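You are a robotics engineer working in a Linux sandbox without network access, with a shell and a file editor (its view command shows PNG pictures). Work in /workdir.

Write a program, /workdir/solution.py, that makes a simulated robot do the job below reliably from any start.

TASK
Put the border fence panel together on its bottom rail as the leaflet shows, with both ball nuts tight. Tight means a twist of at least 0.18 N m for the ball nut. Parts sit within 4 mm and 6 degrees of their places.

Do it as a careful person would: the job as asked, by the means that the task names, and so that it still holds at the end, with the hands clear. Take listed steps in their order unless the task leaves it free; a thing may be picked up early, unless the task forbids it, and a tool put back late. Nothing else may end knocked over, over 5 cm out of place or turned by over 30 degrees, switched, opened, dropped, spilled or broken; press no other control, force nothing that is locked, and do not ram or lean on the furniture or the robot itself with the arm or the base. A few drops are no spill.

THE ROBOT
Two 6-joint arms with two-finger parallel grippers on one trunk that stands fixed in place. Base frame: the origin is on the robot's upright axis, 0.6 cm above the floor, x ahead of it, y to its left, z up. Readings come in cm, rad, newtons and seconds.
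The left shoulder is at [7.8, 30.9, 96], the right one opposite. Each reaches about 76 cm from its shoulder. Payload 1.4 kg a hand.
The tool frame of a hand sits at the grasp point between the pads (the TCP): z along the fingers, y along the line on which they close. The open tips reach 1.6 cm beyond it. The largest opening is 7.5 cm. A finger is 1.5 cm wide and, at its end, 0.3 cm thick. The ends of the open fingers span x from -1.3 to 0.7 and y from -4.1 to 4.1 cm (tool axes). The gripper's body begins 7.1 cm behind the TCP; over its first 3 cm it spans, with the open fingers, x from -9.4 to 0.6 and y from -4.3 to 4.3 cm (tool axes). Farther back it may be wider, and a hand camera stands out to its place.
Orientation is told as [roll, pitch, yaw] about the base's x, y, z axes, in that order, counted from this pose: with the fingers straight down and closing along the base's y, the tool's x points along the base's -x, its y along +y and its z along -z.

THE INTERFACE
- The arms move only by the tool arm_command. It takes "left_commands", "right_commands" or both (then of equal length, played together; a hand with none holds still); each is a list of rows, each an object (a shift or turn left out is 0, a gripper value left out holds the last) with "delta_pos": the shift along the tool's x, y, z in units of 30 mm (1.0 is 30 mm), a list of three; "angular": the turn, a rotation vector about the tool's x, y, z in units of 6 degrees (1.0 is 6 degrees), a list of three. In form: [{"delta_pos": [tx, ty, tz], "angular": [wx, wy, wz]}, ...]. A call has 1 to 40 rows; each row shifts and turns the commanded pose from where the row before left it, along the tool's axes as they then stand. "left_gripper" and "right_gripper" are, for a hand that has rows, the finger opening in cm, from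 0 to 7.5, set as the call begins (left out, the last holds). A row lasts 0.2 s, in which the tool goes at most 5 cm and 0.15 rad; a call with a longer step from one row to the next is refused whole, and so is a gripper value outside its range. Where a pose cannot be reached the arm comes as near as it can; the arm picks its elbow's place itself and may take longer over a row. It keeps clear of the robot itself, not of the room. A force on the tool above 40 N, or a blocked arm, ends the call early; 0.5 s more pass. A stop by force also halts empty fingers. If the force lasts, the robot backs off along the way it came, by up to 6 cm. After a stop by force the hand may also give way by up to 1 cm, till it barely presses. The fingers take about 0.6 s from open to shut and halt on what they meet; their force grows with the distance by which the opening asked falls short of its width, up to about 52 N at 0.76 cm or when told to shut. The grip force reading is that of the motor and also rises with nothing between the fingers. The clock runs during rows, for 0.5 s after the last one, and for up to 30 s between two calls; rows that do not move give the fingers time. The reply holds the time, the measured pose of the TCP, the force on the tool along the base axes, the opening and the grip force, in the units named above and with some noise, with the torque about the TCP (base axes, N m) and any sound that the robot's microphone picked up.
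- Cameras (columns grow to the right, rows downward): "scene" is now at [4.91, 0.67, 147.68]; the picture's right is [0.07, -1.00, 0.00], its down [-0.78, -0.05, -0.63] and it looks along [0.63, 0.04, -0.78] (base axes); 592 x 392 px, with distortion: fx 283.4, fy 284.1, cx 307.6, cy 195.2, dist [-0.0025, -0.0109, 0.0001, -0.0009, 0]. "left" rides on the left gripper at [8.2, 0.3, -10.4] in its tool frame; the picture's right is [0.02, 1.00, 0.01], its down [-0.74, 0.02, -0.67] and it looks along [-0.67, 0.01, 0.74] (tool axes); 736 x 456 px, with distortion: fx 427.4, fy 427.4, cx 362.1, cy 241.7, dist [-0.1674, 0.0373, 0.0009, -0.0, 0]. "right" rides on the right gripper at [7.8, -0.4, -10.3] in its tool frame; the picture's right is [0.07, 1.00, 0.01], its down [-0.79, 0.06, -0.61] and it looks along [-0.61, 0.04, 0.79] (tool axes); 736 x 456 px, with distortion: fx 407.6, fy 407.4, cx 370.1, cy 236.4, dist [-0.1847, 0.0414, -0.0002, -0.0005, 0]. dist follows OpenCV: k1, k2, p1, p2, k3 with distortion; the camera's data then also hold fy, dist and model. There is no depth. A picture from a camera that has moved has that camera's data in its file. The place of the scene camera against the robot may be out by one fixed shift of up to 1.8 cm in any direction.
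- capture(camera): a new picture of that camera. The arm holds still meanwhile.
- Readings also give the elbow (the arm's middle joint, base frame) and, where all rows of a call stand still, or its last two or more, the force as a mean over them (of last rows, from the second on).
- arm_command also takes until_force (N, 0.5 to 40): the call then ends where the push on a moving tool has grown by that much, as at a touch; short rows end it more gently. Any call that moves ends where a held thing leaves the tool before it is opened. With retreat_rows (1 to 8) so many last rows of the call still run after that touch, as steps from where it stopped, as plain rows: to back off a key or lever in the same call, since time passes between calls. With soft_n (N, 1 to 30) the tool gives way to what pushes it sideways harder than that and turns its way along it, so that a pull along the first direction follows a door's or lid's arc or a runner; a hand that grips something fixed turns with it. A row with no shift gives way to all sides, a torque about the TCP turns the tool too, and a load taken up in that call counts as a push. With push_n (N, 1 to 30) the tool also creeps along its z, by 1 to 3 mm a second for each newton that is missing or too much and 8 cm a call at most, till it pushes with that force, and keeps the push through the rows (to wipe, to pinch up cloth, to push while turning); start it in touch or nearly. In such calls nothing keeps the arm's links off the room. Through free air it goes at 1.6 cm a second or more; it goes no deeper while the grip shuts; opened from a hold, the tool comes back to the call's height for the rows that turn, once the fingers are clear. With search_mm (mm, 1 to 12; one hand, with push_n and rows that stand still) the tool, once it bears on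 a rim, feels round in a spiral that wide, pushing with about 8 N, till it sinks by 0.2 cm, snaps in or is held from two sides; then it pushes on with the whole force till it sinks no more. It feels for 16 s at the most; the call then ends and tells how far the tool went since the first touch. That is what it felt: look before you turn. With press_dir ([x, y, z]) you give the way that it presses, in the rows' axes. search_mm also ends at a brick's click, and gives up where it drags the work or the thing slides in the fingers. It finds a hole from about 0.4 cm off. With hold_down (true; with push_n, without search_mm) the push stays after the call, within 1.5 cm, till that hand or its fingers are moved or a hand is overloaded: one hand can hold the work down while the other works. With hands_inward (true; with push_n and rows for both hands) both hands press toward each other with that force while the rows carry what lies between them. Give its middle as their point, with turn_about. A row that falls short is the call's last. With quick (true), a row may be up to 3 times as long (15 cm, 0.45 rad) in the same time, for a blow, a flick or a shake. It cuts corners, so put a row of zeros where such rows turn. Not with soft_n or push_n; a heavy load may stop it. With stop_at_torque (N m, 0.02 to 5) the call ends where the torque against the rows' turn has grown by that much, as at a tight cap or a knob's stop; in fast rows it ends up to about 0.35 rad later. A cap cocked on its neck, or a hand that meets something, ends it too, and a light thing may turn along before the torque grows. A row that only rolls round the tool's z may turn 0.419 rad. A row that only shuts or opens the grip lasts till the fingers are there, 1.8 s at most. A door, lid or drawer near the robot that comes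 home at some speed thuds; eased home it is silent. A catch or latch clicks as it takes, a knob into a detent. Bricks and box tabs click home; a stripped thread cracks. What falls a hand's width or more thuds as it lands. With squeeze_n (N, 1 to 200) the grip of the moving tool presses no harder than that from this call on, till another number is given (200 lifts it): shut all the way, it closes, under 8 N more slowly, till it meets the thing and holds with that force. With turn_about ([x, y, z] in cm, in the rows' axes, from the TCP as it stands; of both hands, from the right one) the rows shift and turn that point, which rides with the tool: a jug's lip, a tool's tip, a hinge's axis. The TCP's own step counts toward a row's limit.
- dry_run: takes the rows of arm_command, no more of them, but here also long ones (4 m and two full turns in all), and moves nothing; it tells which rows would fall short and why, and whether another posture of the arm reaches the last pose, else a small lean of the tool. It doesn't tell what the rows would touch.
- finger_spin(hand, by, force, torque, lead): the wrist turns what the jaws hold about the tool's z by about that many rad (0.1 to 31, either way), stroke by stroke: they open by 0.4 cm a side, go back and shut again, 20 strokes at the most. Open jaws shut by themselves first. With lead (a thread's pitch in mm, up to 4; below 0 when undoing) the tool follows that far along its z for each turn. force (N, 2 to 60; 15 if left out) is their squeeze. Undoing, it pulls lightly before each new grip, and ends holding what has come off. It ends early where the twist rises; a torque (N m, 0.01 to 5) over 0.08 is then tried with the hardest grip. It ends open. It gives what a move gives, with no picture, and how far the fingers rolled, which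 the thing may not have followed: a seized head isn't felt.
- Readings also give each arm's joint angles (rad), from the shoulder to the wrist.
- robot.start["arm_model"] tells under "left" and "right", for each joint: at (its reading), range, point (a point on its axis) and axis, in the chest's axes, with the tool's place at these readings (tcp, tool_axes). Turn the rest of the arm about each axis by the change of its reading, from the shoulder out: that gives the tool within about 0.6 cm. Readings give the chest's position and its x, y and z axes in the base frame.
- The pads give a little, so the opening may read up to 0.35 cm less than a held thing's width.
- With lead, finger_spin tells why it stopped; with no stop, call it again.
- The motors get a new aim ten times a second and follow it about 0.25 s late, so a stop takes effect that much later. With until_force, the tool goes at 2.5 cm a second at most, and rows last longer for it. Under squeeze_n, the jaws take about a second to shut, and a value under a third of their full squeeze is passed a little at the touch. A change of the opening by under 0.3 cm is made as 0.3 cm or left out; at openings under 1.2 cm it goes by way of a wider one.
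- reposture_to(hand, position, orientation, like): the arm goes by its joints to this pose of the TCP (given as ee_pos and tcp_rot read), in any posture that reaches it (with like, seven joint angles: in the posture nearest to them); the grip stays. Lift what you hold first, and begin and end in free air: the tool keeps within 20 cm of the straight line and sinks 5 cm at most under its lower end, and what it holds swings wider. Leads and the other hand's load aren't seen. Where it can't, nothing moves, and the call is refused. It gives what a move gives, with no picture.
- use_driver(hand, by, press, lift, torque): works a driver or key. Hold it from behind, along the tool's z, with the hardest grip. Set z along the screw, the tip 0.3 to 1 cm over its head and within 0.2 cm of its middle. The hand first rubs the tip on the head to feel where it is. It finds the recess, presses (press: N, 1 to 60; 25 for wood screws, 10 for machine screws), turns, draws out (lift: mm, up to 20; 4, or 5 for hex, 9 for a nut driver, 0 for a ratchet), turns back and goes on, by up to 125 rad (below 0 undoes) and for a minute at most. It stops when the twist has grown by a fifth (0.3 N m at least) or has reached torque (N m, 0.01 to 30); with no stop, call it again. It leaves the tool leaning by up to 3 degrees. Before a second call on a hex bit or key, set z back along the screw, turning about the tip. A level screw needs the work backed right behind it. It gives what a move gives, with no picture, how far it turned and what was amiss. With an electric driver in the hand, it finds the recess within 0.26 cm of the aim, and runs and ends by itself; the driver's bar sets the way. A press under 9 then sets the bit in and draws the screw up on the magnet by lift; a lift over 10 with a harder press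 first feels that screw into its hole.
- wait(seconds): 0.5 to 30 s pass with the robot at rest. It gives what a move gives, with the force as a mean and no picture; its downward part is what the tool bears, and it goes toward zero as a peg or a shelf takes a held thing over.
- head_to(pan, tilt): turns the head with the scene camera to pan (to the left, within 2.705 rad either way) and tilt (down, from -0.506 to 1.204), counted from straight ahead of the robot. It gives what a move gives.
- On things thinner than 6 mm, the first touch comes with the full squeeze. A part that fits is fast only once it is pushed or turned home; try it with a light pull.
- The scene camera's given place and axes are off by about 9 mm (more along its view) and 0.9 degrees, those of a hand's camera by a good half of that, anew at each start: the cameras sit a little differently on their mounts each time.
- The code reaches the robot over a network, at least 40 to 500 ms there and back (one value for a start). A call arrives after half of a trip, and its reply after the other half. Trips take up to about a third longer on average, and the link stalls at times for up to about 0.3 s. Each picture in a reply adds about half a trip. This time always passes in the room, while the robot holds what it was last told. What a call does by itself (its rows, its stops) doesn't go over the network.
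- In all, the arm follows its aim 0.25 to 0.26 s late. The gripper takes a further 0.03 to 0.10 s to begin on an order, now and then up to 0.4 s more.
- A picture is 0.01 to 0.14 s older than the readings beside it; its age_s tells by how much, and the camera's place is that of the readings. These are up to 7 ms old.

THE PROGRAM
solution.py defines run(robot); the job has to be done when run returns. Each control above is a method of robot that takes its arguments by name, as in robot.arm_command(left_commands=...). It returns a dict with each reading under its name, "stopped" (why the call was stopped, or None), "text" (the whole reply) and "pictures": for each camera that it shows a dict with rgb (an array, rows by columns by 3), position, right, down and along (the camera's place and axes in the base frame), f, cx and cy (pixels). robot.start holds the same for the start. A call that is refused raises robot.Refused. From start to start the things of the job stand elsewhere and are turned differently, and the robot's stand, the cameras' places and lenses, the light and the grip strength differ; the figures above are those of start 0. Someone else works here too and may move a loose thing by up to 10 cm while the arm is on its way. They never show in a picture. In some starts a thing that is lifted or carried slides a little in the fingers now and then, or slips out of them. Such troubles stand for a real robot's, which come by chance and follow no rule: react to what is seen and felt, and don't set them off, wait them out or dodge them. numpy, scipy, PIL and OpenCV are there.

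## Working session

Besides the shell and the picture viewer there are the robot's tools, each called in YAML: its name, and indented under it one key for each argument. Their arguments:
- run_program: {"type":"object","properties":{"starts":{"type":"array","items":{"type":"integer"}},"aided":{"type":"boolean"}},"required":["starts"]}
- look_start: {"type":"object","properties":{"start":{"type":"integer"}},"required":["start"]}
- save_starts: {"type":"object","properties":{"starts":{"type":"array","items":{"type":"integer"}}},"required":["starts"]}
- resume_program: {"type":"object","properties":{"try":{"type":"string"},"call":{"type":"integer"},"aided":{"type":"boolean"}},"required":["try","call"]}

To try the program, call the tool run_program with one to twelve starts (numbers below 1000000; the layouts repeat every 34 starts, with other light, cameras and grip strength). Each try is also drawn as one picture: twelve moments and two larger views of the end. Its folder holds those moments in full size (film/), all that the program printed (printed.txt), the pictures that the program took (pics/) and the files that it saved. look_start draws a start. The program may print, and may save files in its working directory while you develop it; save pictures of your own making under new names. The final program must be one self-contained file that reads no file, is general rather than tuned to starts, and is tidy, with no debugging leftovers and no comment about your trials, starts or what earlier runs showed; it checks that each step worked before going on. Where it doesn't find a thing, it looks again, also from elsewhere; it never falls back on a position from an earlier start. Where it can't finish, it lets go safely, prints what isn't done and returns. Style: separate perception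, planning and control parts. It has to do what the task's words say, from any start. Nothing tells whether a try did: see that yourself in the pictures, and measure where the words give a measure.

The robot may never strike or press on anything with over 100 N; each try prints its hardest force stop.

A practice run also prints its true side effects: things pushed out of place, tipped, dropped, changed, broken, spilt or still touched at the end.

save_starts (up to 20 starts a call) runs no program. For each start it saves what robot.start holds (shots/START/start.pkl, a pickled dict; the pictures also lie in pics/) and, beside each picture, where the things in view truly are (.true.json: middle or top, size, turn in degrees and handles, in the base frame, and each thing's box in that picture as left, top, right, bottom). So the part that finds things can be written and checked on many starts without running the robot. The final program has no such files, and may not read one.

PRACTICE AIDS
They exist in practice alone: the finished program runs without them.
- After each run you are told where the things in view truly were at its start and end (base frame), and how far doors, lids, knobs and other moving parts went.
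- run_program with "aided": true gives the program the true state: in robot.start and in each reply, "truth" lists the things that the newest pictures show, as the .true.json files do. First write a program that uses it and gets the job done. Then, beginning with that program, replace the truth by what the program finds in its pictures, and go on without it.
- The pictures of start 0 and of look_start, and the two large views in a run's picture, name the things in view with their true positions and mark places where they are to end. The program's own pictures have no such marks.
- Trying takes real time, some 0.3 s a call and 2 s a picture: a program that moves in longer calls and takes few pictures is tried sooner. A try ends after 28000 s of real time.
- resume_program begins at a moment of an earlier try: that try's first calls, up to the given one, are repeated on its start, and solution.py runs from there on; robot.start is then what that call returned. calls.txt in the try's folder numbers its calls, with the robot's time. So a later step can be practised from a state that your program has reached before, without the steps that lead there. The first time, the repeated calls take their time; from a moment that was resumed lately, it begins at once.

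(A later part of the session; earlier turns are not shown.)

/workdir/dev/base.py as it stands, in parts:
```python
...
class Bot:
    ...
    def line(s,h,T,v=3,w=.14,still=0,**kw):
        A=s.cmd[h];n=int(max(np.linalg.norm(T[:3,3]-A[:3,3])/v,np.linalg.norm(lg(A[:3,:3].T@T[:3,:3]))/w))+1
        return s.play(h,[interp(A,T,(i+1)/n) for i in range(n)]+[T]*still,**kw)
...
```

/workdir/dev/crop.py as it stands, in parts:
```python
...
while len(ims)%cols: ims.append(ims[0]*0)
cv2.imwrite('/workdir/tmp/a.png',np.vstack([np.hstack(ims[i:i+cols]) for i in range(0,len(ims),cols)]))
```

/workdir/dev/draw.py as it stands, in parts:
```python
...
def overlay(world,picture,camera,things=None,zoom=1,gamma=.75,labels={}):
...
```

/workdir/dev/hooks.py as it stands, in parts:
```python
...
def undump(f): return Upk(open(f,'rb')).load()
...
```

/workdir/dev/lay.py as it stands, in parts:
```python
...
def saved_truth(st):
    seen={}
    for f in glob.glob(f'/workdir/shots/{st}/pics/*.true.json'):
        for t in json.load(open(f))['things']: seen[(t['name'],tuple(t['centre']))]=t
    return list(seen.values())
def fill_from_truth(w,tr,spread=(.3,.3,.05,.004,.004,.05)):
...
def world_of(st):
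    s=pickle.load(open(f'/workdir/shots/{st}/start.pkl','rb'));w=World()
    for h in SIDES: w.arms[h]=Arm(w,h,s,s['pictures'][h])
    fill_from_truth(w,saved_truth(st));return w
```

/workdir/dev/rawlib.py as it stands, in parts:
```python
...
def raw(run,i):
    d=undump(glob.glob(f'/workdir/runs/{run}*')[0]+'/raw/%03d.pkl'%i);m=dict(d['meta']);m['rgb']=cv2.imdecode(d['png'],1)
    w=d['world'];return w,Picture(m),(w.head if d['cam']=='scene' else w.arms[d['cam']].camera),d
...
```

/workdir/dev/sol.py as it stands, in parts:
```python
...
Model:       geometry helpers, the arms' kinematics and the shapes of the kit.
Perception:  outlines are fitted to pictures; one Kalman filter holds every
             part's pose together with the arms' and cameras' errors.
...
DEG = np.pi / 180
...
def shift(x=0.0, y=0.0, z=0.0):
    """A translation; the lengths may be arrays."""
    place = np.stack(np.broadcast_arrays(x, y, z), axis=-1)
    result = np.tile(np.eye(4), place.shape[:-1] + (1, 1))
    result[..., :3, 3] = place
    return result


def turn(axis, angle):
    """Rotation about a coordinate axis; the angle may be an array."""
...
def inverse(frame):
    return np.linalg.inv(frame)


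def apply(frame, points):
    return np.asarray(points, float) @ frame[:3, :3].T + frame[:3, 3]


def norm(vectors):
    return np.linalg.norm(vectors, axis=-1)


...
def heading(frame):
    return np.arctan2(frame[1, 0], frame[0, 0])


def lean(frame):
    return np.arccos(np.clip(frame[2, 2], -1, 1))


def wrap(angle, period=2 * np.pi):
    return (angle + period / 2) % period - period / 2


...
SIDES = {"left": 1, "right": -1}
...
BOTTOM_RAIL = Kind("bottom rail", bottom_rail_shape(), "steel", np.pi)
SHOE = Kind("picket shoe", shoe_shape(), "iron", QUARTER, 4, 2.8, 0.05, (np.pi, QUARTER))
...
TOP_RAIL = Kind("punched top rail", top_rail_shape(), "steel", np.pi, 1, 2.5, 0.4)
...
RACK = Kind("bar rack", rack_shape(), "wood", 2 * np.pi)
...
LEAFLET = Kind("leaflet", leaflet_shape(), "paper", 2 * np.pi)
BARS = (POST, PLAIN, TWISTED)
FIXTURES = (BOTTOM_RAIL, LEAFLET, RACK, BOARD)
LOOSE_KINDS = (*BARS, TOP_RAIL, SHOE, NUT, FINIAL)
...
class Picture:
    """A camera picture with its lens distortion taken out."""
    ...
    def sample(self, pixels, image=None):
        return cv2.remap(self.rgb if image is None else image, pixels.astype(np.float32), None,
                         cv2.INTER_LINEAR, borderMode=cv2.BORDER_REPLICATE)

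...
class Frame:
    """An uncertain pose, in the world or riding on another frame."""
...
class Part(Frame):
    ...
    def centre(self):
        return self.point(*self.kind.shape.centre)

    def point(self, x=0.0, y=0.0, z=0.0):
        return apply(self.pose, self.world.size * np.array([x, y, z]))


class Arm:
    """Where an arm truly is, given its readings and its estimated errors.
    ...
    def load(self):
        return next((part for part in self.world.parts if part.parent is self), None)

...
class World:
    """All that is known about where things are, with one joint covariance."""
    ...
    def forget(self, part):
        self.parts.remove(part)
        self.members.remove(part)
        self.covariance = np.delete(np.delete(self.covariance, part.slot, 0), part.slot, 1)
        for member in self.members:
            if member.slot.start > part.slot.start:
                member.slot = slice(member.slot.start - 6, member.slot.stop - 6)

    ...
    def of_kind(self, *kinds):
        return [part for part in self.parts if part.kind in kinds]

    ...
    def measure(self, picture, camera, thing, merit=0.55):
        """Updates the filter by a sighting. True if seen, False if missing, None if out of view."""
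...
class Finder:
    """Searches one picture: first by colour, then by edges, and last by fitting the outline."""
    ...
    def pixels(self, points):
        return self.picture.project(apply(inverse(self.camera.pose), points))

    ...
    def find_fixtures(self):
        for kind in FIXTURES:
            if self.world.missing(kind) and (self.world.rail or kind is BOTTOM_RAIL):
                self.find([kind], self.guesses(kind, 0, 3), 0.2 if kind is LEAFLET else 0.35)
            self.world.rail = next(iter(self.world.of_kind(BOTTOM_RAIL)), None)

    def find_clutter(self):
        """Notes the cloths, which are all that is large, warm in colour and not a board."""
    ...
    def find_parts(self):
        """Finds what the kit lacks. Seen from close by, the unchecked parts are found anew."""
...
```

run_program:
  starts: [1,2,3,5,6,7,8,9,13,21]

```text
start 1: the program ran to its end; ended at 13 s after 4 calls; force stops 0; side effects: none; picture: runs/020_start1/film.png
truly, at the start (base frame, cm): bottom rail middle [42.4, 3.9, 75.0], turned -80.0 degrees; picket shoe middle [25.8, 14.3, 74.0], turned 51.0 degrees; plain picket middle [46.4, 45.6, 84.1], turned 99.0 degrees; bud finial middle [53.9, 0.9, 76.2], turned 62.0 degrees; picket shoe middle [23.6, 39.6, 74.9], turned -85.0 degrees; twisted picket middle [47.0, 39.7, 85.2], turned 91.0 degrees; bud finial middle [40.5, -44.7, 77.2], turned 83.0 degrees; picket shoe middle [41.5, 39.5, 74.9], turned -179.0 degrees; twisted picket middle [50.3, 32.1, 85.2], turned 112.0 degrees; bud finial middle [41.9, -29.9, 77.2], turned -93.0 degrees; picket shoe middle [30.8, 7.1, 74.0], turned -81.0 degrees; plain picket middle [48.2, 27.7, 84.1], turned 96.0 degrees; bud finial middle [28.6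, -43.9, 76.2], turned 76.0 degrees; end post middle [37.1, 39.8, 83.4], turned -81.0 degrees; end post middle [37.9, 31.6, 83.4], turned 96.0 degrees; punched top rail middle [45.1, -23.6, 75.4], turned -166.0 degrees
truly, at the end (base frame, cm): bottom rail middle [42.4, 3.9, 75.0], turned -80.0 degrees; picket shoe middle [25.8, 14.3, 74.0], turned 51.0 degrees; plain picket middle [46.4, 45.6, 84.1], turned 99.0 degrees; bud finial middle [53.9, 0.9, 76.2], turned 62.0 degrees; picket shoe middle [23.6, 39.6, 74.9], turned -85.0 degrees; twisted picket middle [47.0, 39.7, 85.2], turned 91.0 degrees; bud finial middle [40.5, -44.7, 77.2], turned 83.0 degrees; picket shoe middle [41.5, 39.5, 74.9], turned -179.0 degrees; twisted picket middle [50.3, 32.1, 85.2], turned 112.0 degrees; bud finial middle [41.9, -29.9, 77.2], turned -93.0 degrees; picket shoe middle [30.8, 7.1, 74.0], turned -81.0 degrees; plain picket middle [48.2, 27.7, 84.1], turned 96.0 degrees; bud finial middle [28.6, -43.9, 76.2], turned 76.0 degrees; end post middle [37.1, 39.8, 83.4], turned -81.0 degrees; end post middle [37.9, 31.6, 83.4], turned 96.0 degrees; punched top rail middle [45.1, -23.6, 75.4], turned -166.0 degrees

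start 2: the program ran to its end; ended at 11 s after 4 calls; force stops 0; side effects: none; picture: runs/020_start2/film.png
truly, at the start (base frame, cm): bottom rail middle [48.8, -15.4, 75.7], turned -120.0 degrees; picket shoe middle [59.1, 28.2, 75.6], turned -39.0 degrees; plain picket middle [78.9, 14.8, 84.7], turned 61.0 degrees; bud finial middle [47.3, -37.9, 77.7], turned 44.0 degrees; picket shoe middle [51.9, 21.2, 74.7], turned 94.0 degrees; twisted picket middle [76.0, 9.6, 85.7], turned 147.0 degrees; bud finial middle [39.2, -57.0, 77.7], turned 110.0 degrees; picket shoe middle [72.0, -11.7, 74.7], turned 138.0 degrees; twisted picket middle [73.2, 4.4, 85.7], turned 156.0 degrees; bud finial middle [33.3, -42.5, 77.7], turned -128.0 degrees; picket shoe middle [71.9, 23.3, 75.6], turned 146.0 degrees; plain picket middle [70.3, -0.8, 84.7], turned -33.0 degrees; bud finial middle [38.9, -2.2, 76.9], turned -110.0 degrees; end post middle [68.1, 15.3, 83.9], turned -121.0 degrees; end post middle [64.1, 8.1, 83.9], turned 61.0 degrees; punched top rail middle [37.1, -35.3, 76.2], turned -33.0 degrees
truly, at the end (base frame, cm): bottom rail middle [48.8, -15.4, 75.7], turned -120.0 degrees; picket shoe middle [59.1, 28.2, 75.6], turned -39.0 degrees; plain picket middle [78.9, 14.8, 84.7], turned 61.0 degrees; bud finial middle [47.3, -37.9, 77.7], turned 44.0 degrees; picket shoe middle [51.9, 21.2, 74.7], turned 94.0 degrees; twisted picket middle [76.0, 9.6, 85.7], turned 147.0 degrees; bud finial middle [39.2, -57.0, 77.7], turned 110.0 degrees; picket shoe middle [72.0, -11.7, 74.7], turned 138.0 degrees; twisted picket middle [73.2, 4.4, 85.7], turned 156.0 degrees; bud finial middle [33.3, -42.5, 77.7], turned -128.0 degrees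; picket shoe middle [71.9, 23.3, 75.6], turned 146.0 degrees; plain picket middle [70.3, -0.8, 84.7], turned -33.0 degrees; bud finial middle [38.9, -2.2, 76.9], turned -110.0 degrees; end post middle [68.1, 15.3, 83.9], turned -121.0 degrees; end post middle [64.1, 8.1, 83.9], turned 61.0 degrees; punched top rail middle [37.1, -35.3, 76.2], turned -33.0 degrees

start 3: the program ran to its end; ended at 12 s after 4 calls; force stops 0; side effects: none; picture: runs/020_start3/film.png
truly, at the start (base frame, cm): bottom rail middle [48.3, 3.3, 75.5], turned -67.0 degrees; picket shoe middle [34.2, 39.0, 75.5], turned -117.0 degrees; plain picket middle [49.6, 46.0, 83.8], turned -90.0 degrees; bud finial middle [39.0, -24.8, 77.6], turned -175.0 degrees; picket shoe middle [32.3, 16.0, 74.7], turned -140.0 degrees; twisted picket middle [49.9, 40.6, 84.8], turned 94.0 degrees; bud finial middle [34.9, -35.2, 76.7], turned -57.0 degrees; picket shoe middle [33.4, 56.4, 74.7], turned 168.0 degrees; twisted picket middle [50.3, 35.2, 84.8], turned 94.0 degrees; bud finial middle [50.5, -25.3, 77.6], turned 25.0 degrees; picket shoe middle [33.4, 10.2, 74.7], turned 109.0 degrees; plain picket middle [50.7, 29.7, 83.8], turned 179.0 degrees; end post middle [41.0, 41.0, 83.1], turned 95.0 degrees; end post middle [41.5, 33.5, 83.1], turned 1.0 degrees; punched top rail middle [49.7, -19.5, 76.3], turned 7.0 degrees; ball nut middle [53.7, -44.3, 75.2], turned -35.0 degrees
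truly, at the end (base frame, cm): bottom rail middle [48.3, 3.3, 75.5], turned -67.0 degrees; picket shoe middle [34.2, 39.0, 75.5], turned -117.0 degrees; plain picket middle [49.6, 46.0, 83.8], turned -90.0 degrees; bud finial middle [39.0, -24.8, 77.6], turned -175.0 degrees; picket shoe middle [32.3, 16.0, 74.7], turned -140.0 degrees; twisted picket middle [49.9, 40.6, 84.8], turned 94.0 degrees; bud finial middle [34.9, -35.2, 76.7], turned -57.0 degrees; picket shoe middle [33.4, 56.4, 74.7], turned 168.0 degrees; twisted picket middle [50.3, 35.2, 84.8], turned 94.0 degrees; bud finial middle [50.5, -25.3, 77.6], turned 25.0 degrees; picket shoe middle [33.4, 10.2, 74.7], turned 109.0 degrees; plain picket middle [50.7, 29.7, 83.8], turned 179.0 degrees; bud finial middle [70.3, -37.9, 76.7], turned -126.0 degrees; end post middle [41.0, 41.0, 83.1], turned 95.0 degrees; end post middle [41.5, 33.5, 83.1], turned 1.0 degrees; punched top rail middle [49.7, -19.5, 76.3], turned 7.0 degrees

start 5: the program ran to its end; ended at 12 s after 4 calls; force stops 0; side effects: none; picture: runs/020_start5/film.png
truly, at the start (base frame, cm): bottom rail middle [39.8, -3.2, 76.2], turned -98.0 degrees; picket shoe middle [33.3, 29.1, 76.1], turned 12.0 degrees; plain picket middle [57.5, 33.9, 84.9], turned -20.0 degrees; bud finial middle [54.9, -20.4, 77.4], turned -100.0 degrees; picket shoe middle [60.1, 4.7, 75.2], turned 114.0 degrees; twisted picket middle [56.0, 28.3, 85.9], turned -101.0 degrees; bud finial middle [31.2, -38.9, 78.2], turned 174.0 degrees; picket shoe middle [49.5, 48.2, 75.2], turned -22.0 degrees; twisted picket middle [54.6, 22.7, 85.9], turned 75.0 degrees; bud finial middle [38.1, -35.0, 78.2], turned -138.0 degrees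; picket shoe middle [59.7, 11.0, 75.2], turned -174.0 degrees; plain picket middle [53.1, 17.2, 84.9], turned -15.0 degrees; bud finial middle [38.2, -46.7, 78.2], turned 133.0 degrees; end post middle [47.2, 31.7, 84.2], turned -14.0 degrees; end post middle [45.2, 24.1, 84.2], turned 75.0 degrees; punched top rail middle [40.1, -29.3, 76.8], turned 162.0 degrees
truly, at the end (base frame, cm): bottom rail middle [39.8, -3.2, 76.2], turned -98.0 degrees; picket shoe middle [33.3, 29.1, 76.1], turned 12.0 degrees; plain picket middle [57.5, 33.9, 84.9], turned -20.0 degrees; bud finial middle [54.9, -20.4, 77.4], turned -100.0 degrees; picket shoe middle [60.1, 4.7, 75.2], turned 114.0 degrees; twisted picket middle [56.0, 28.3, 85.9], turned -101.0 degrees; bud finial middle [31.2, -38.9, 78.2], turned 174.0 degrees; picket shoe middle [49.5, 48.2, 75.2], turned -22.0 degrees; twisted picket middle [54.6, 22.7, 85.9], turned 75.0 degrees; bud finial middle [38.1, -35.0, 78.2], turned -138.0 degrees; picket shoe middle [59.7, 11.0, 75.2], turned -174.0 degrees; plain picket middle [53.1, 17.2, 84.9], turned -15.0 degrees; bud finial middle [38.2, -46.7, 78.2], turned 133.0 degrees; end post middle [47.2, 31.7, 84.2], turned -14.0 degrees; end post middle [45.2, 24.1, 84.2], turned 75.0 degrees; punched top rail middle [40.1, -29.3, 76.8], turned 162.0 degrees

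start 6: the program ran to its end; ended at 13 s after 4 calls; force stops 0; side effects: none; picture: runs/020_start6/film.png
truly, at the start (base frame, cm): bottom rail middle [46.8, -0.5, 76.4], turned -92.0 degrees; picket shoe middle [49.0, 18.5, 76.0], turned -108.0 degrees; plain picket middle [50.0, 41.8, 85.5], turned -2.0 degrees; bud finial middle [49.9, -18.8, 77.6], turned 88.0 degrees; picket shoe middle [42.3, 23.4, 76.3], turned 111.0 degrees; twisted picket middle [50.4, 35.9, 86.5], turned 8.0 degrees; bud finial middle [55.9, -30.7, 78.5], turned 8.0 degrees; picket shoe middle [43.6, 42.8, 76.3], turned -155.0 degrees; twisted picket middle [50.7, 29.9, 86.5], turned -89.0 degrees; bud finial middle [40.8, -31.2, 78.5], turned -60.0 degrees; picket shoe middle [54.4, 34.4, 76.3], turned 93.0 degrees; plain picket middle [51.1, 24.0, 85.5], turned 4.0 degrees; bud finial middle [34.7, -8.5, 77.6], turned 177.0 degrees; end post middle [40.6, 36.4, 84.7], turned 5.0 degrees; end post middle [41.1, 28.2, 84.7], turned 95.0 degrees; punched top rail middle [44.7, -23.7, 76.9], turned -6.0 degrees
truly, at the end (base frame, cm): bottom rail middle [46.8, -0.5, 76.4], turned -92.0 degrees; picket shoe middle [49.0, 18.5, 76.0], turned -108.0 degrees; plain picket middle [50.0, 41.8, 85.5], turned -2.0 degrees; bud finial middle [49.9, -18.8, 77.6], turned 88.0 degrees; picket shoe middle [42.3, 23.4, 76.3], turned 111.0 degrees; twisted picket middle [50.4, 35.9, 86.5], turned 8.0 degrees; bud finial middle [55.9, -30.7, 78.5], turned 8.0 degrees; picket shoe middle [43.6, 42.8, 76.3], turned -155.0 degrees; twisted picket middle [50.7, 29.9, 86.5], turned -89.0 degrees; bud finial middle [40.8, -31.2, 78.5], turned -60.0 degrees; picket shoe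 middle [54.4, 34.4, 76.3], turned 93.0 degrees; plain picket middle [51.1, 24.0, 85.5], turned 4.0 degrees; bud finial middle [34.7, -8.5, 77.6], turned 177.0 degrees; end post middle [40.6, 36.4, 84.7], turned 5.0 degrees; end post middle [41.1, 28.2, 84.7], turned 95.0 degrees; punched top rail middle [44.7, -23.7, 76.9], turned -6.0 degrees

start 7: the program ran to its end; ended at 13 s after 4 calls; force stops 0; side effects: none; picture: runs/020_start7/film.png
truly, at the start (base frame, cm): bottom rail middle [46.5, -5.5, 76.7], turned -90.0 degrees; picket shoe middle [47.4, 43.9, 75.8], turned 54.0 degrees; plain picket middle [50.0, 35.7, 85.2], turned 103.0 degrees; bud finial middle [53.9, -34.4, 78.8], turned -46.0 degrees; picket shoe middle [44.8, 55.9, 75.8], turned -17.0 degrees; twisted picket middle [52.8, 30.4, 86.2], turned -176.0 degrees; bud finial middle [28.9, -37.6, 78.8], turned 132.0 degrees; picket shoe middle [73.1, 37.2, 75.8], turned -85.0 degrees; twisted picket middle [50.5, 26.3, 86.2], turned 12.0 degrees; bud finial middle [37.6, -35.7, 78.8], turned 120.0 degrees; picket shoe middle [26.5, 2.5, 75.8], turned -156.0 degrees; plain picket middle [53.2, 19.2, 85.2], turned 98.0 degrees; bud finial middle [48.6, -51.4, 78.8], turned -86.0 degrees; end post middle [43.7, 31.1, 84.5], turned 92.0 degrees; end post middle [44.0, 23.4, 84.5], turned 92.0 degrees; punched top rail middle [42.6, -26.7, 77.6], turned -12.0 degrees
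truly, at the end (base frame, cm): bottom rail middle [46.5, -5.5, 76.7], turned -90.0 degrees; picket shoe middle [47.4, 43.9, 75.8], turned 54.0 degrees; plain picket middle [50.0, 35.7, 85.2], turned 103.0 degrees; bud finial middle [53.9, -34.4, 78.8], turned -46.0 degrees; picket shoe middle [44.8, 55.9, 75.8], turned -17.0 degrees; twisted picket middle [52.8, 30.4, 86.2], turned -176.0 degrees; bud finial middle [28.9, -37.6, 78.8], turned 132.0 degrees; picket shoe middle [73.1, 37.2, 75.8], turned -85.0 degrees; twisted picket middle [50.5, 26.3, 86.2], turned 12.0 degrees; bud finial middle [37.6, -35.7, 78.8], turned 120.0 degrees; picket shoe middle [26.5, 2.5, 75.8], turned -156.0 degrees; plain picket middle [53.2, 19.2, 85.2], turned 98.0 degrees; bud finial middle [48.6, -51.4, 78.8], turned -86.0 degrees; end post middle [43.7, 31.1, 84.5], turned 92.0 degrees; end post middle [44.0, 23.4, 84.5], turned 92.0 degrees; punched top rail middle [42.6, -26.7, 77.6], turned -12.0 degrees

start 8: the program ran to its end; ended at 13 s after 4 calls; force stops 0; side effects: none; picture: runs/020_start8/film.png
truly, at the start (base frame, cm): bottom rail middle [46.4, 10.3, 76.4], turned -80.0 degrees; picket shoe middle [24.8, 42.3, 76.4], turned 7.0 degrees; plain picket middle [44.7, 52.4, 85.6], turned 100.0 degrees; bud finial middle [42.5, -29.5, 78.6], turned 57.0 degrees; picket shoe middle [62.2, 50.0, 75.4], turned -27.0 degrees; twisted picket middle [45.1, 46.4, 86.7], turned -81.0 degrees; bud finial middle [33.8, -24.7, 78.6], turned -82.0 degrees; picket shoe middle [28.0, 13.4, 75.4], turned 62.0 degrees; twisted picket middle [45.6, 40.4, 86.7], turned 95.0 degrees; bud finial middle [43.3, -20.9, 78.6], turned 123.0 degrees;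 picket shoe middle [28.5, 22.2, 75.4], turned 160.0 degrees; plain picket middle [46.1, 34.4, 85.6], turned 8.0 degrees; bud finial middle [52.6, -16.1, 78.6], turned 167.0 degrees; end post middle [35.2, 46.7, 84.8], turned 95.0 degrees; end post middle [35.9, 38.4, 84.8], turned -87.0 degrees; punched top rail middle [44.1, -13.1, 77.2], turned -169.0 degrees
truly, at the end (base frame, cm): bottom rail middle [46.4, 10.3, 76.4], turned -80.0 degrees; picket shoe middle [24.8, 42.3, 76.4], turned 7.0 degrees; plain picket middle [44.7, 52.4, 85.6], turned 100.0 degrees; bud finial middle [42.5, -29.5, 78.6], turned 57.0 degrees; picket shoe middle [62.2, 50.0, 75.4], turned -27.0 degrees; twisted picket middle [45.1, 46.4, 86.7], turned -81.0 degrees; bud finial middle [33.8, -24.7, 78.6], turned -82.0 degrees; picket shoe middle [28.0, 13.4, 75.4], turned 62.0 degrees; twisted picket middle [45.6, 40.4, 86.7], turned 95.0 degrees; bud finial middle [43.3, -20.9, 78.6], turned 123.0 degrees; picket shoe middle [28.5, 22.2, 75.4], turned 160.0 degrees; plain picket middle [46.1, 34.4, 85.6], turned 8.0 degrees; bud finial middle [52.6, -16.1, 78.6], turned 167.0 degrees; end post middle [35.2, 46.7, 84.8], turned 95.0 degrees; end post middle [35.9, 38.4, 84.8], turned -87.0 degrees; punched top rail middle [44.1, -13.1, 77.2], turned -169.0 degrees

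start 9: the program ran to its end; ended at 11 s after 4 calls; force stops 0; side effects: none; picture: runs/020_start9/film.png
truly, at the start (base frame, cm): bottom rail middle [41.9, 3.8, 75.3], turned -89.0 degrees; picket shoe middle [27.9, 1.6, 74.3], turned -161.0 degrees; plain picket middle [42.0, 47.9, 84.4], turned -164.0 degrees; bud finial middle [32.6, -5.4, 76.5], turned -165.0 degrees; picket shoe middle [58.4, 15.1, 74.3], turned -54.0 degrees; twisted picket middle [43.5, 42.1, 85.4], turned -160.0 degrees; bud finial middle [37.1, -34.8, 77.5], turned 22.0 degrees; picket shoe middle [39.5, 28.5, 75.2], turned 148.0 degrees; twisted picket middle [42.6, 35.3, 85.4], turned 19.0 degrees; bud finial middle [47.6, -28.8, 77.5], turned 96.0 degrees; picket shoe middle [31.7, 47.0, 75.2], turned 81.0 degrees; plain picket middle [46.6, 30.6, 84.4], turned -69.0 degrees; bud finial middle [30.8, -29.6, 76.5], turned -33.0 degrees; end post middle [33.8, 40.6, 83.6], turned -77.0 degrees; end post middle [35.9, 32.7, 83.6], turned 105.0 degrees; punched top rail middle [47.0, -19.0, 76.1], turned 8.0 degrees
truly, at the end (base frame, cm): bottom rail middle [41.9, 3.8, 75.3], turned -89.0 degrees; picket shoe middle [27.9, 1.6, 74.3], turned -161.0 degrees; plain picket middle [42.0, 47.9, 84.4], turned -164.0 degrees; bud finial middle [32.6, -5.4, 76.5], turned -165.0 degrees; picket shoe middle [58.4, 15.1, 74.3], turned -54.0 degrees; twisted picket middle [43.5, 42.1, 85.4], turned -160.0 degrees; bud finial middle [37.1, -34.8, 77.5], turned 22.0 degrees; picket shoe middle [39.5, 28.5, 75.2], turned 148.0 degrees; twisted picket middle [42.6, 35.3, 85.4], turned 19.0 degrees; bud finial middle [47.6, -28.8, 77.5], turned 96.0 degrees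; picket shoe middle [31.7, 47.0, 75.2], turned 81.0 degrees; plain picket middle [46.6, 30.6, 84.4], turned -69.0 degrees; bud finial middle [30.8, -29.6, 76.5], turned -33.0 degrees; end post middle [33.8, 40.6, 83.6], turned -77.0 degrees; end post middle [35.9, 32.7, 83.6], turned 105.0 degrees; punched top rail middle [47.0, -19.0, 76.1], turned 8.0 degrees

start 13: the program ran to its end; ended at 12 s after 4 calls; force stops 0; side effects: none; picture: runs/020_start13/film.png
truly, at the start (base frame, cm): bottom rail middle [39.5, -2.0, 75.5], turned -86.0 degrees; picket shoe middle [27.3, 22.5, 75.5], turned 35.0 degrees; plain picket middle [48.3, 42.9, 84.8], turned 7.0 degrees; bud finial middle [25.8, -36.6, 77.6], turned 119.0 degrees; picket shoe middle [46.9, 20.1, 75.5], turned 177.0 degrees; twisted picket middle [48.5, 36.8, 85.9], turned 177.0 degrees; bud finial middle [29.6, -16.5, 76.8], turned -19.0 degrees; picket shoe middle [21.6, 38.6, 74.5], turned 128.0 degrees; twisted picket middle [48.7, 30.7, 85.9], turned -173.0 degrees; bud finial middle [38.8, -34.5, 77.6], turned -23.0 degrees; picket shoe middle [22.9, 47.8, 75.0], turned 146.0 degrees; plain picket middle [48.9, 24.6, 84.8], turned 92.0 degrees; bud finial middle [44.8, -40.6, 77.6], turned 54.0 degrees; end post middle [38.4, 37.6, 84.0], turned 94.0 degrees; end post middle [38.7, 29.2, 84.0], turned 92.0 degrees; punched top rail middle [41.1, -26.0, 76.1], turned -177.0 degrees
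truly, at the end (base frame, cm): bottom rail middle [39.5, -2.0, 75.5], turned -86.0 degrees; picket shoe middle [27.3, 22.5, 75.5], turned 35.0 degrees; plain picket middle [48.3, 42.9, 84.8], turned 7.0 degrees; bud finial middle [25.8, -36.6, 77.6], turned 119.0 degrees; picket shoe middle [46.9, 20.1, 75.5], turned 177.0 degrees; twisted picket middle [48.5, 36.8, 85.9], turned 177.0 degrees; bud finial middle [29.6, -16.5, 76.8], turned -19.0 degrees; picket shoe middle [21.6, 38.6, 74.5], turned 128.0 degrees; twisted picket middle [48.7, 30.7, 85.9], turned -173.0 degrees; bud finial middle [38.8, -34.5, 77.6], turned -23.0 degrees; picket shoe middle [22.9, 47.8, 75.0], turned 146.0 degrees; plain picket middle [48.9, 24.6, 84.8], turned 92.0 degrees; bud finial middle [44.8, -40.6, 77.6], turned 54.0 degrees; end post middle [38.4, 37.6, 84.0], turned 94.0 degrees; end post middle [38.7, 29.2, 84.0], turned 92.0 degrees; punched top rail middle [41.1, -26.0, 76.1], turned -177.0 degrees

start 21: the program ran to its end; ended at 11 s after 4 calls; force stops 0; side effects: none; picture: runs/020_start21/film.png
truly, at the start (base frame, cm): bottom rail middle [43.7, -14.3, 76.1], turned -101.0 degrees; picket shoe middle [41.6, 22.5, 76.0], turned -67.0 degrees; plain picket middle [57.1, 24.0, 85.0], turned 82.0 degrees; bud finial middle [53.5, -23.2, 77.3], turned -63.0 degrees; picket shoe middle [43.3, 6.0, 76.0], turned 73.0 degrees; twisted picket middle [56.3, 18.2, 86.0], turned 76.0 degrees; bud finial middle [61.0, -51.6, 77.3], turned -99.0 degrees; picket shoe middle [26.8, 3.0, 75.2], turned -117.0 degrees; twisted picket middle [55.4, 12.5, 86.0], turned -92.0 degrees; bud finial middle [29.4, -45.8, 78.2], turned 96.0 degrees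; picket shoe middle [52.3, 21.2, 76.0], turned -150.0 degrees; plain picket middle [54.6, 6.7, 85.0], turned 166.0 degrees; bud finial middle [44.2, -44.6, 78.2], turned 80.0 degrees; end post middle [47.0, 20.7, 84.2], turned 173.0 degrees; end post middle [45.9, 12.8, 84.2], turned 82.0 degrees; punched top rail middle [34.3, -37.7, 76.7], turned 168.0 degrees
truly, at the end (base frame, cm): bottom rail middle [43.7, -14.3, 76.1], turned -101.0 degrees; picket shoe middle [41.6, 22.5, 76.0], turned -67.0 degrees; plain picket middle [57.1, 24.0, 85.0], turned 82.0 degrees; bud finial middle [53.5, -23.2, 77.3], turned -63.0 degrees; picket shoe middle [43.3, 6.0, 76.0], turned 73.0 degrees; twisted picket middle [56.3, 18.2, 86.0], turned 76.0 degrees; bud finial middle [61.0, -51.6, 77.3], turned -99.0 degrees; picket shoe middle [26.8, 3.0, 75.2], turned -117.0 degrees; twisted picket middle [55.4, 12.5, 86.0], turned -92.0 degrees; bud finial middle [29.4, -45.8, 78.2], turned 96.0 degrees; picket shoe middle [52.3, 21.2, 76.0], turned -150.0 degrees; plain picket middle [54.6, 6.7, 85.0], turned 166.0 degrees; bud finial middle [44.2, -44.6, 78.2], turned 80.0 degrees; end post middle [47.0, 20.7, 84.2], turned 173.0 degrees; end post middle [45.9, 12.8, 84.2], turned 82.0 degrees; punched top rail middle [34.3, -37.7, 76.7], turned 168.0 degrees
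```

```bash
cd /workdir/dev; cat > g1.py <<'E'
import sys
from rawlib import *
def scene_of(st):
    if os.path.exists(f'/workdir/runs/020_start{st}'):
        w,pic,_,_=raw(f'020_start{st}/',0) if 0 else raw2(f'/workdir/runs/020_start{st}')
        w0=w;w=World();s=pickle.load(open(f'/workdir/shots/{st}/start.pkl','rb'))
        for h in SIDES: w.arms[h]=Arm(w,h,s,s['pictures'][h]);w.arms[h].joints=w.arms[h].command=w0.arms[h].joints
    else:
        s=pickle.load(open(f'/workdir/shots/{st}/start.pkl','rb'));w=World()
        for h in SIDES: w.arms[h]=Arm(w,h,s,s['pictures'][h])
        pic=Picture(s['pictures']['scene'])
    w.head=Frame(w,pic.told_pose,[1.1,1.1,1.3,.01,.01,.01]);return w,pic
def raw2(d):
    d=undump(d+'/raw/000.pkl');m=dict(d['meta']);m['rgb']=cv2.imdecode(d['png'],1);return d['world'],Picture(m),0,0
def scene_world(st):
    w,pic=scene_of(st)
    t=time.time();f=Finder(w,pic,w.head);f.find_fixtures();t1=time.time()
    if w.rail and not os.environ.get('FIX'): f.find_clutter();f.find_parts()
    return w,pic,f,(t1-t,time.time()-t1)
if __name__=='__main__':
  ims=[]
  for st in map(int,sys.argv[1:]):
    H.labels={};w,pic,f,ts=scene_world(st);tr=saved_truth(st);r=[t for t in tr if t['name']=='bottom rail'][0]
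    out=[]
    if w.rail:
        off=np.array(r['centre'])-w.rail.centre;used=set()
        for t in tr if not os.environ.get('FIX') else []:
            p=min(w.of_kind(BOTTOM_RAIL,*LOOSE_KINDS),key=lambda p:norm(p.centre+off-t['centre']));dd=norm(p.centre+off-t['centre'])
            if dd>2.5: out.append('MISS %s %s'%(t['name'].split()[-1],np.round(t['centre'][:2])))
            else:
                used.add(p)
                if p.kind.name!=t['name']: out.append('%s as %s'%(t['name'],p.kind.name))
                elif abs(lean(p.pose)/DEG-t['tilt'])>25: out.append('%s lean %.0f'%(t['name'],lean(p.pose)/DEG))
        out+=['+%s%s %s'%(p.kind.name.split()[-1],'' if p.kind in FIXTURES else p.centre[:2].round(),H.labels[p][1]) for p in w.parts if p not in used]
    print(st,'%.0f+%.0fs k %.3f/%.3f'%(*ts,w.size,r['size'][0]/32),'; '.join(out),flush=True)
    im=overlay(w,pic,w.head,things=w.parts,zoom=2,labels=H.labels)
    for lo,hi in w.clutter: cv2.line(im,*[tuple((2*f.pixels(np.array([lo[0]+1.2,y,w.bench]))).astype(int)) for y in(lo[1],hi[1])],(255,0,255))
    if getattr(w,'front',None) is not None: cv2.line(im,*[tuple((2*f.pixels(apply(w.front,(x,0,0)))).astype(int)) for x in(-50,50)],(0,255,255))
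    im=im[60:660,100:1100].copy();cv2.putText(im,str(st),(5,25),0,.8,(0,255,255),2);ims.append(im)
  n=2 if len(ims)<7 else 3
  while len(ims)%n: ims.append(ims[0]*0)
  im=np.vstack([np.hstack(ims[i:i+n]) for i in range(0,len(ims),n)])
  cv2.imwrite('/workdir/tmp/a.png',im if n==2 else cv2.resize(im,None,fx=.66,fy=.66,interpolation=cv2.INTER_AREA))
E
cat > t8.py <<'E'
from g1 import *
from scipy.optimize import least_squares
ims=[]
for st in (0,1,2,3,5,6,7,8,9,13,21):
    w,pic=scene_of(st);fill_from_truth(w,saved_truth(st),(.03,.03,.03,.001,.001,.01));w.covariance[:7]*=1e-3;w.covariance[:,:7]*=1e-3
    for p in w.of_kind(LEAFLET):w.forget(p)
    for p in w.of_kind(BOTTOM_RAIL)+w.of_kind(*BARS,TOP_RAIL,SHOE): w.measure(pic,w.head,p)
    f=Finder(w,pic,w.head)
    g=cv2.morphologyEx(pic.rgb.min(axis=2),cv2.MORPH_CLOSE,np.ones((9,9)))
    c=f.pixels(w.rail.point(0,32,14)).astype(int);m=(g>.88*np.median(g[c[1]-12:c[1]+12,c[0]-12:c[0]+12])).astype(np.uint8)
    cs=max(cv2.findContours(m,cv2.RETR_EXTERNAL,1)[0],key=cv2.contourArea);q=cv2.approxPolyDP(cv2.convexHull(cs),8,True)[:,0]
    if len(q)!=4: print(st,len(q));continue
    q=q[np.argsort(q[:,1])];q=np.r_[q[:2][np.argsort(q[:2,0])],q[2:][np.argsort(q[2:,0])]]
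    def T(x): return shift(x[0],x[1],w.bench)@turn(Z,x[2])
    r=least_squares(lambda x:(f.pixels(apply(T(x),[(-x[3],x[4],x[5]),(x[3],x[4],x[5]),(-x[3],0,0),(x[3],0,0)]))-q).ravel(),[70,0,-1.5,19,8,26])
    print(st,'k %.2f'%w.size,r.x[3:],'res %.1f'%norm(r.fun),'rail',apply(inverse(T(r.x)),w.rail.centre)[:2],'%.0f'%(wrap(heading(w.rail.pose)-r.x[2])/DEG),'rack',apply(inverse(T(r.x)),w.of_kind(RACK)[0].centre)[:2],'%.0f'%(wrap(heading(w.of_kind(RACK)[0].pose)-r.x[2])/DEG))
    xs,ys=np.meshgrid(np.arange(-80,80,.25),np.arange(20,-70,-.25));im=pic.sample(f.pixels(apply(T(r.x),np.stack([xs,ys,0*xs],-1))))[:,:,::-1].astype(np.uint8).copy()
    for y in range(0,360,40): im[y,::4]=(0,255,255)
    ims.append(im)
while len(ims)%3: ims.append(ims[0]*0)
cv2.imwrite('/workdir/tmp/a.png',np.vstack([np.hstack(ims[i:i+3]) for i in range(0,len(ims),3)]))
E
OMP_NUM_THREADS=1 python3 t8.py
```

```text
0 k 0.99 [19.15 13.12 24.37] res 2.0 rail [ -2.01 -23.78] -2 rack [-36.52 -23.74] 10
1 7
2 7
3 7
5 k 0.99 [20.59 14.89 25.05] res 0.7 rail [  8.47 -27.58] 7 rack [-23.18 -29.68] 1
6 8
7 k 0.96 [20.18 13.65 24.67] res 1.2 rail [  6.19 -19.12] 18 rack [-24.11 -31.85] 20
8 k 1.04 [19.86 10.92 24.1 ] res 2.3 rail [ -2.25 -21.89] 6 rack [-35.2  -30.29] 1
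9 k 1.03 [20.85 14.23 25.57] res 2.0 rail [  4.12 -25.79] -5 rack [-29.26 -29.71] 10
13 7
21 k 1.00 [19.34 13.09 23.86] res 1.6 rail [  2.88 -17.15] 3 rack [-27.97 -21.77] 5
```

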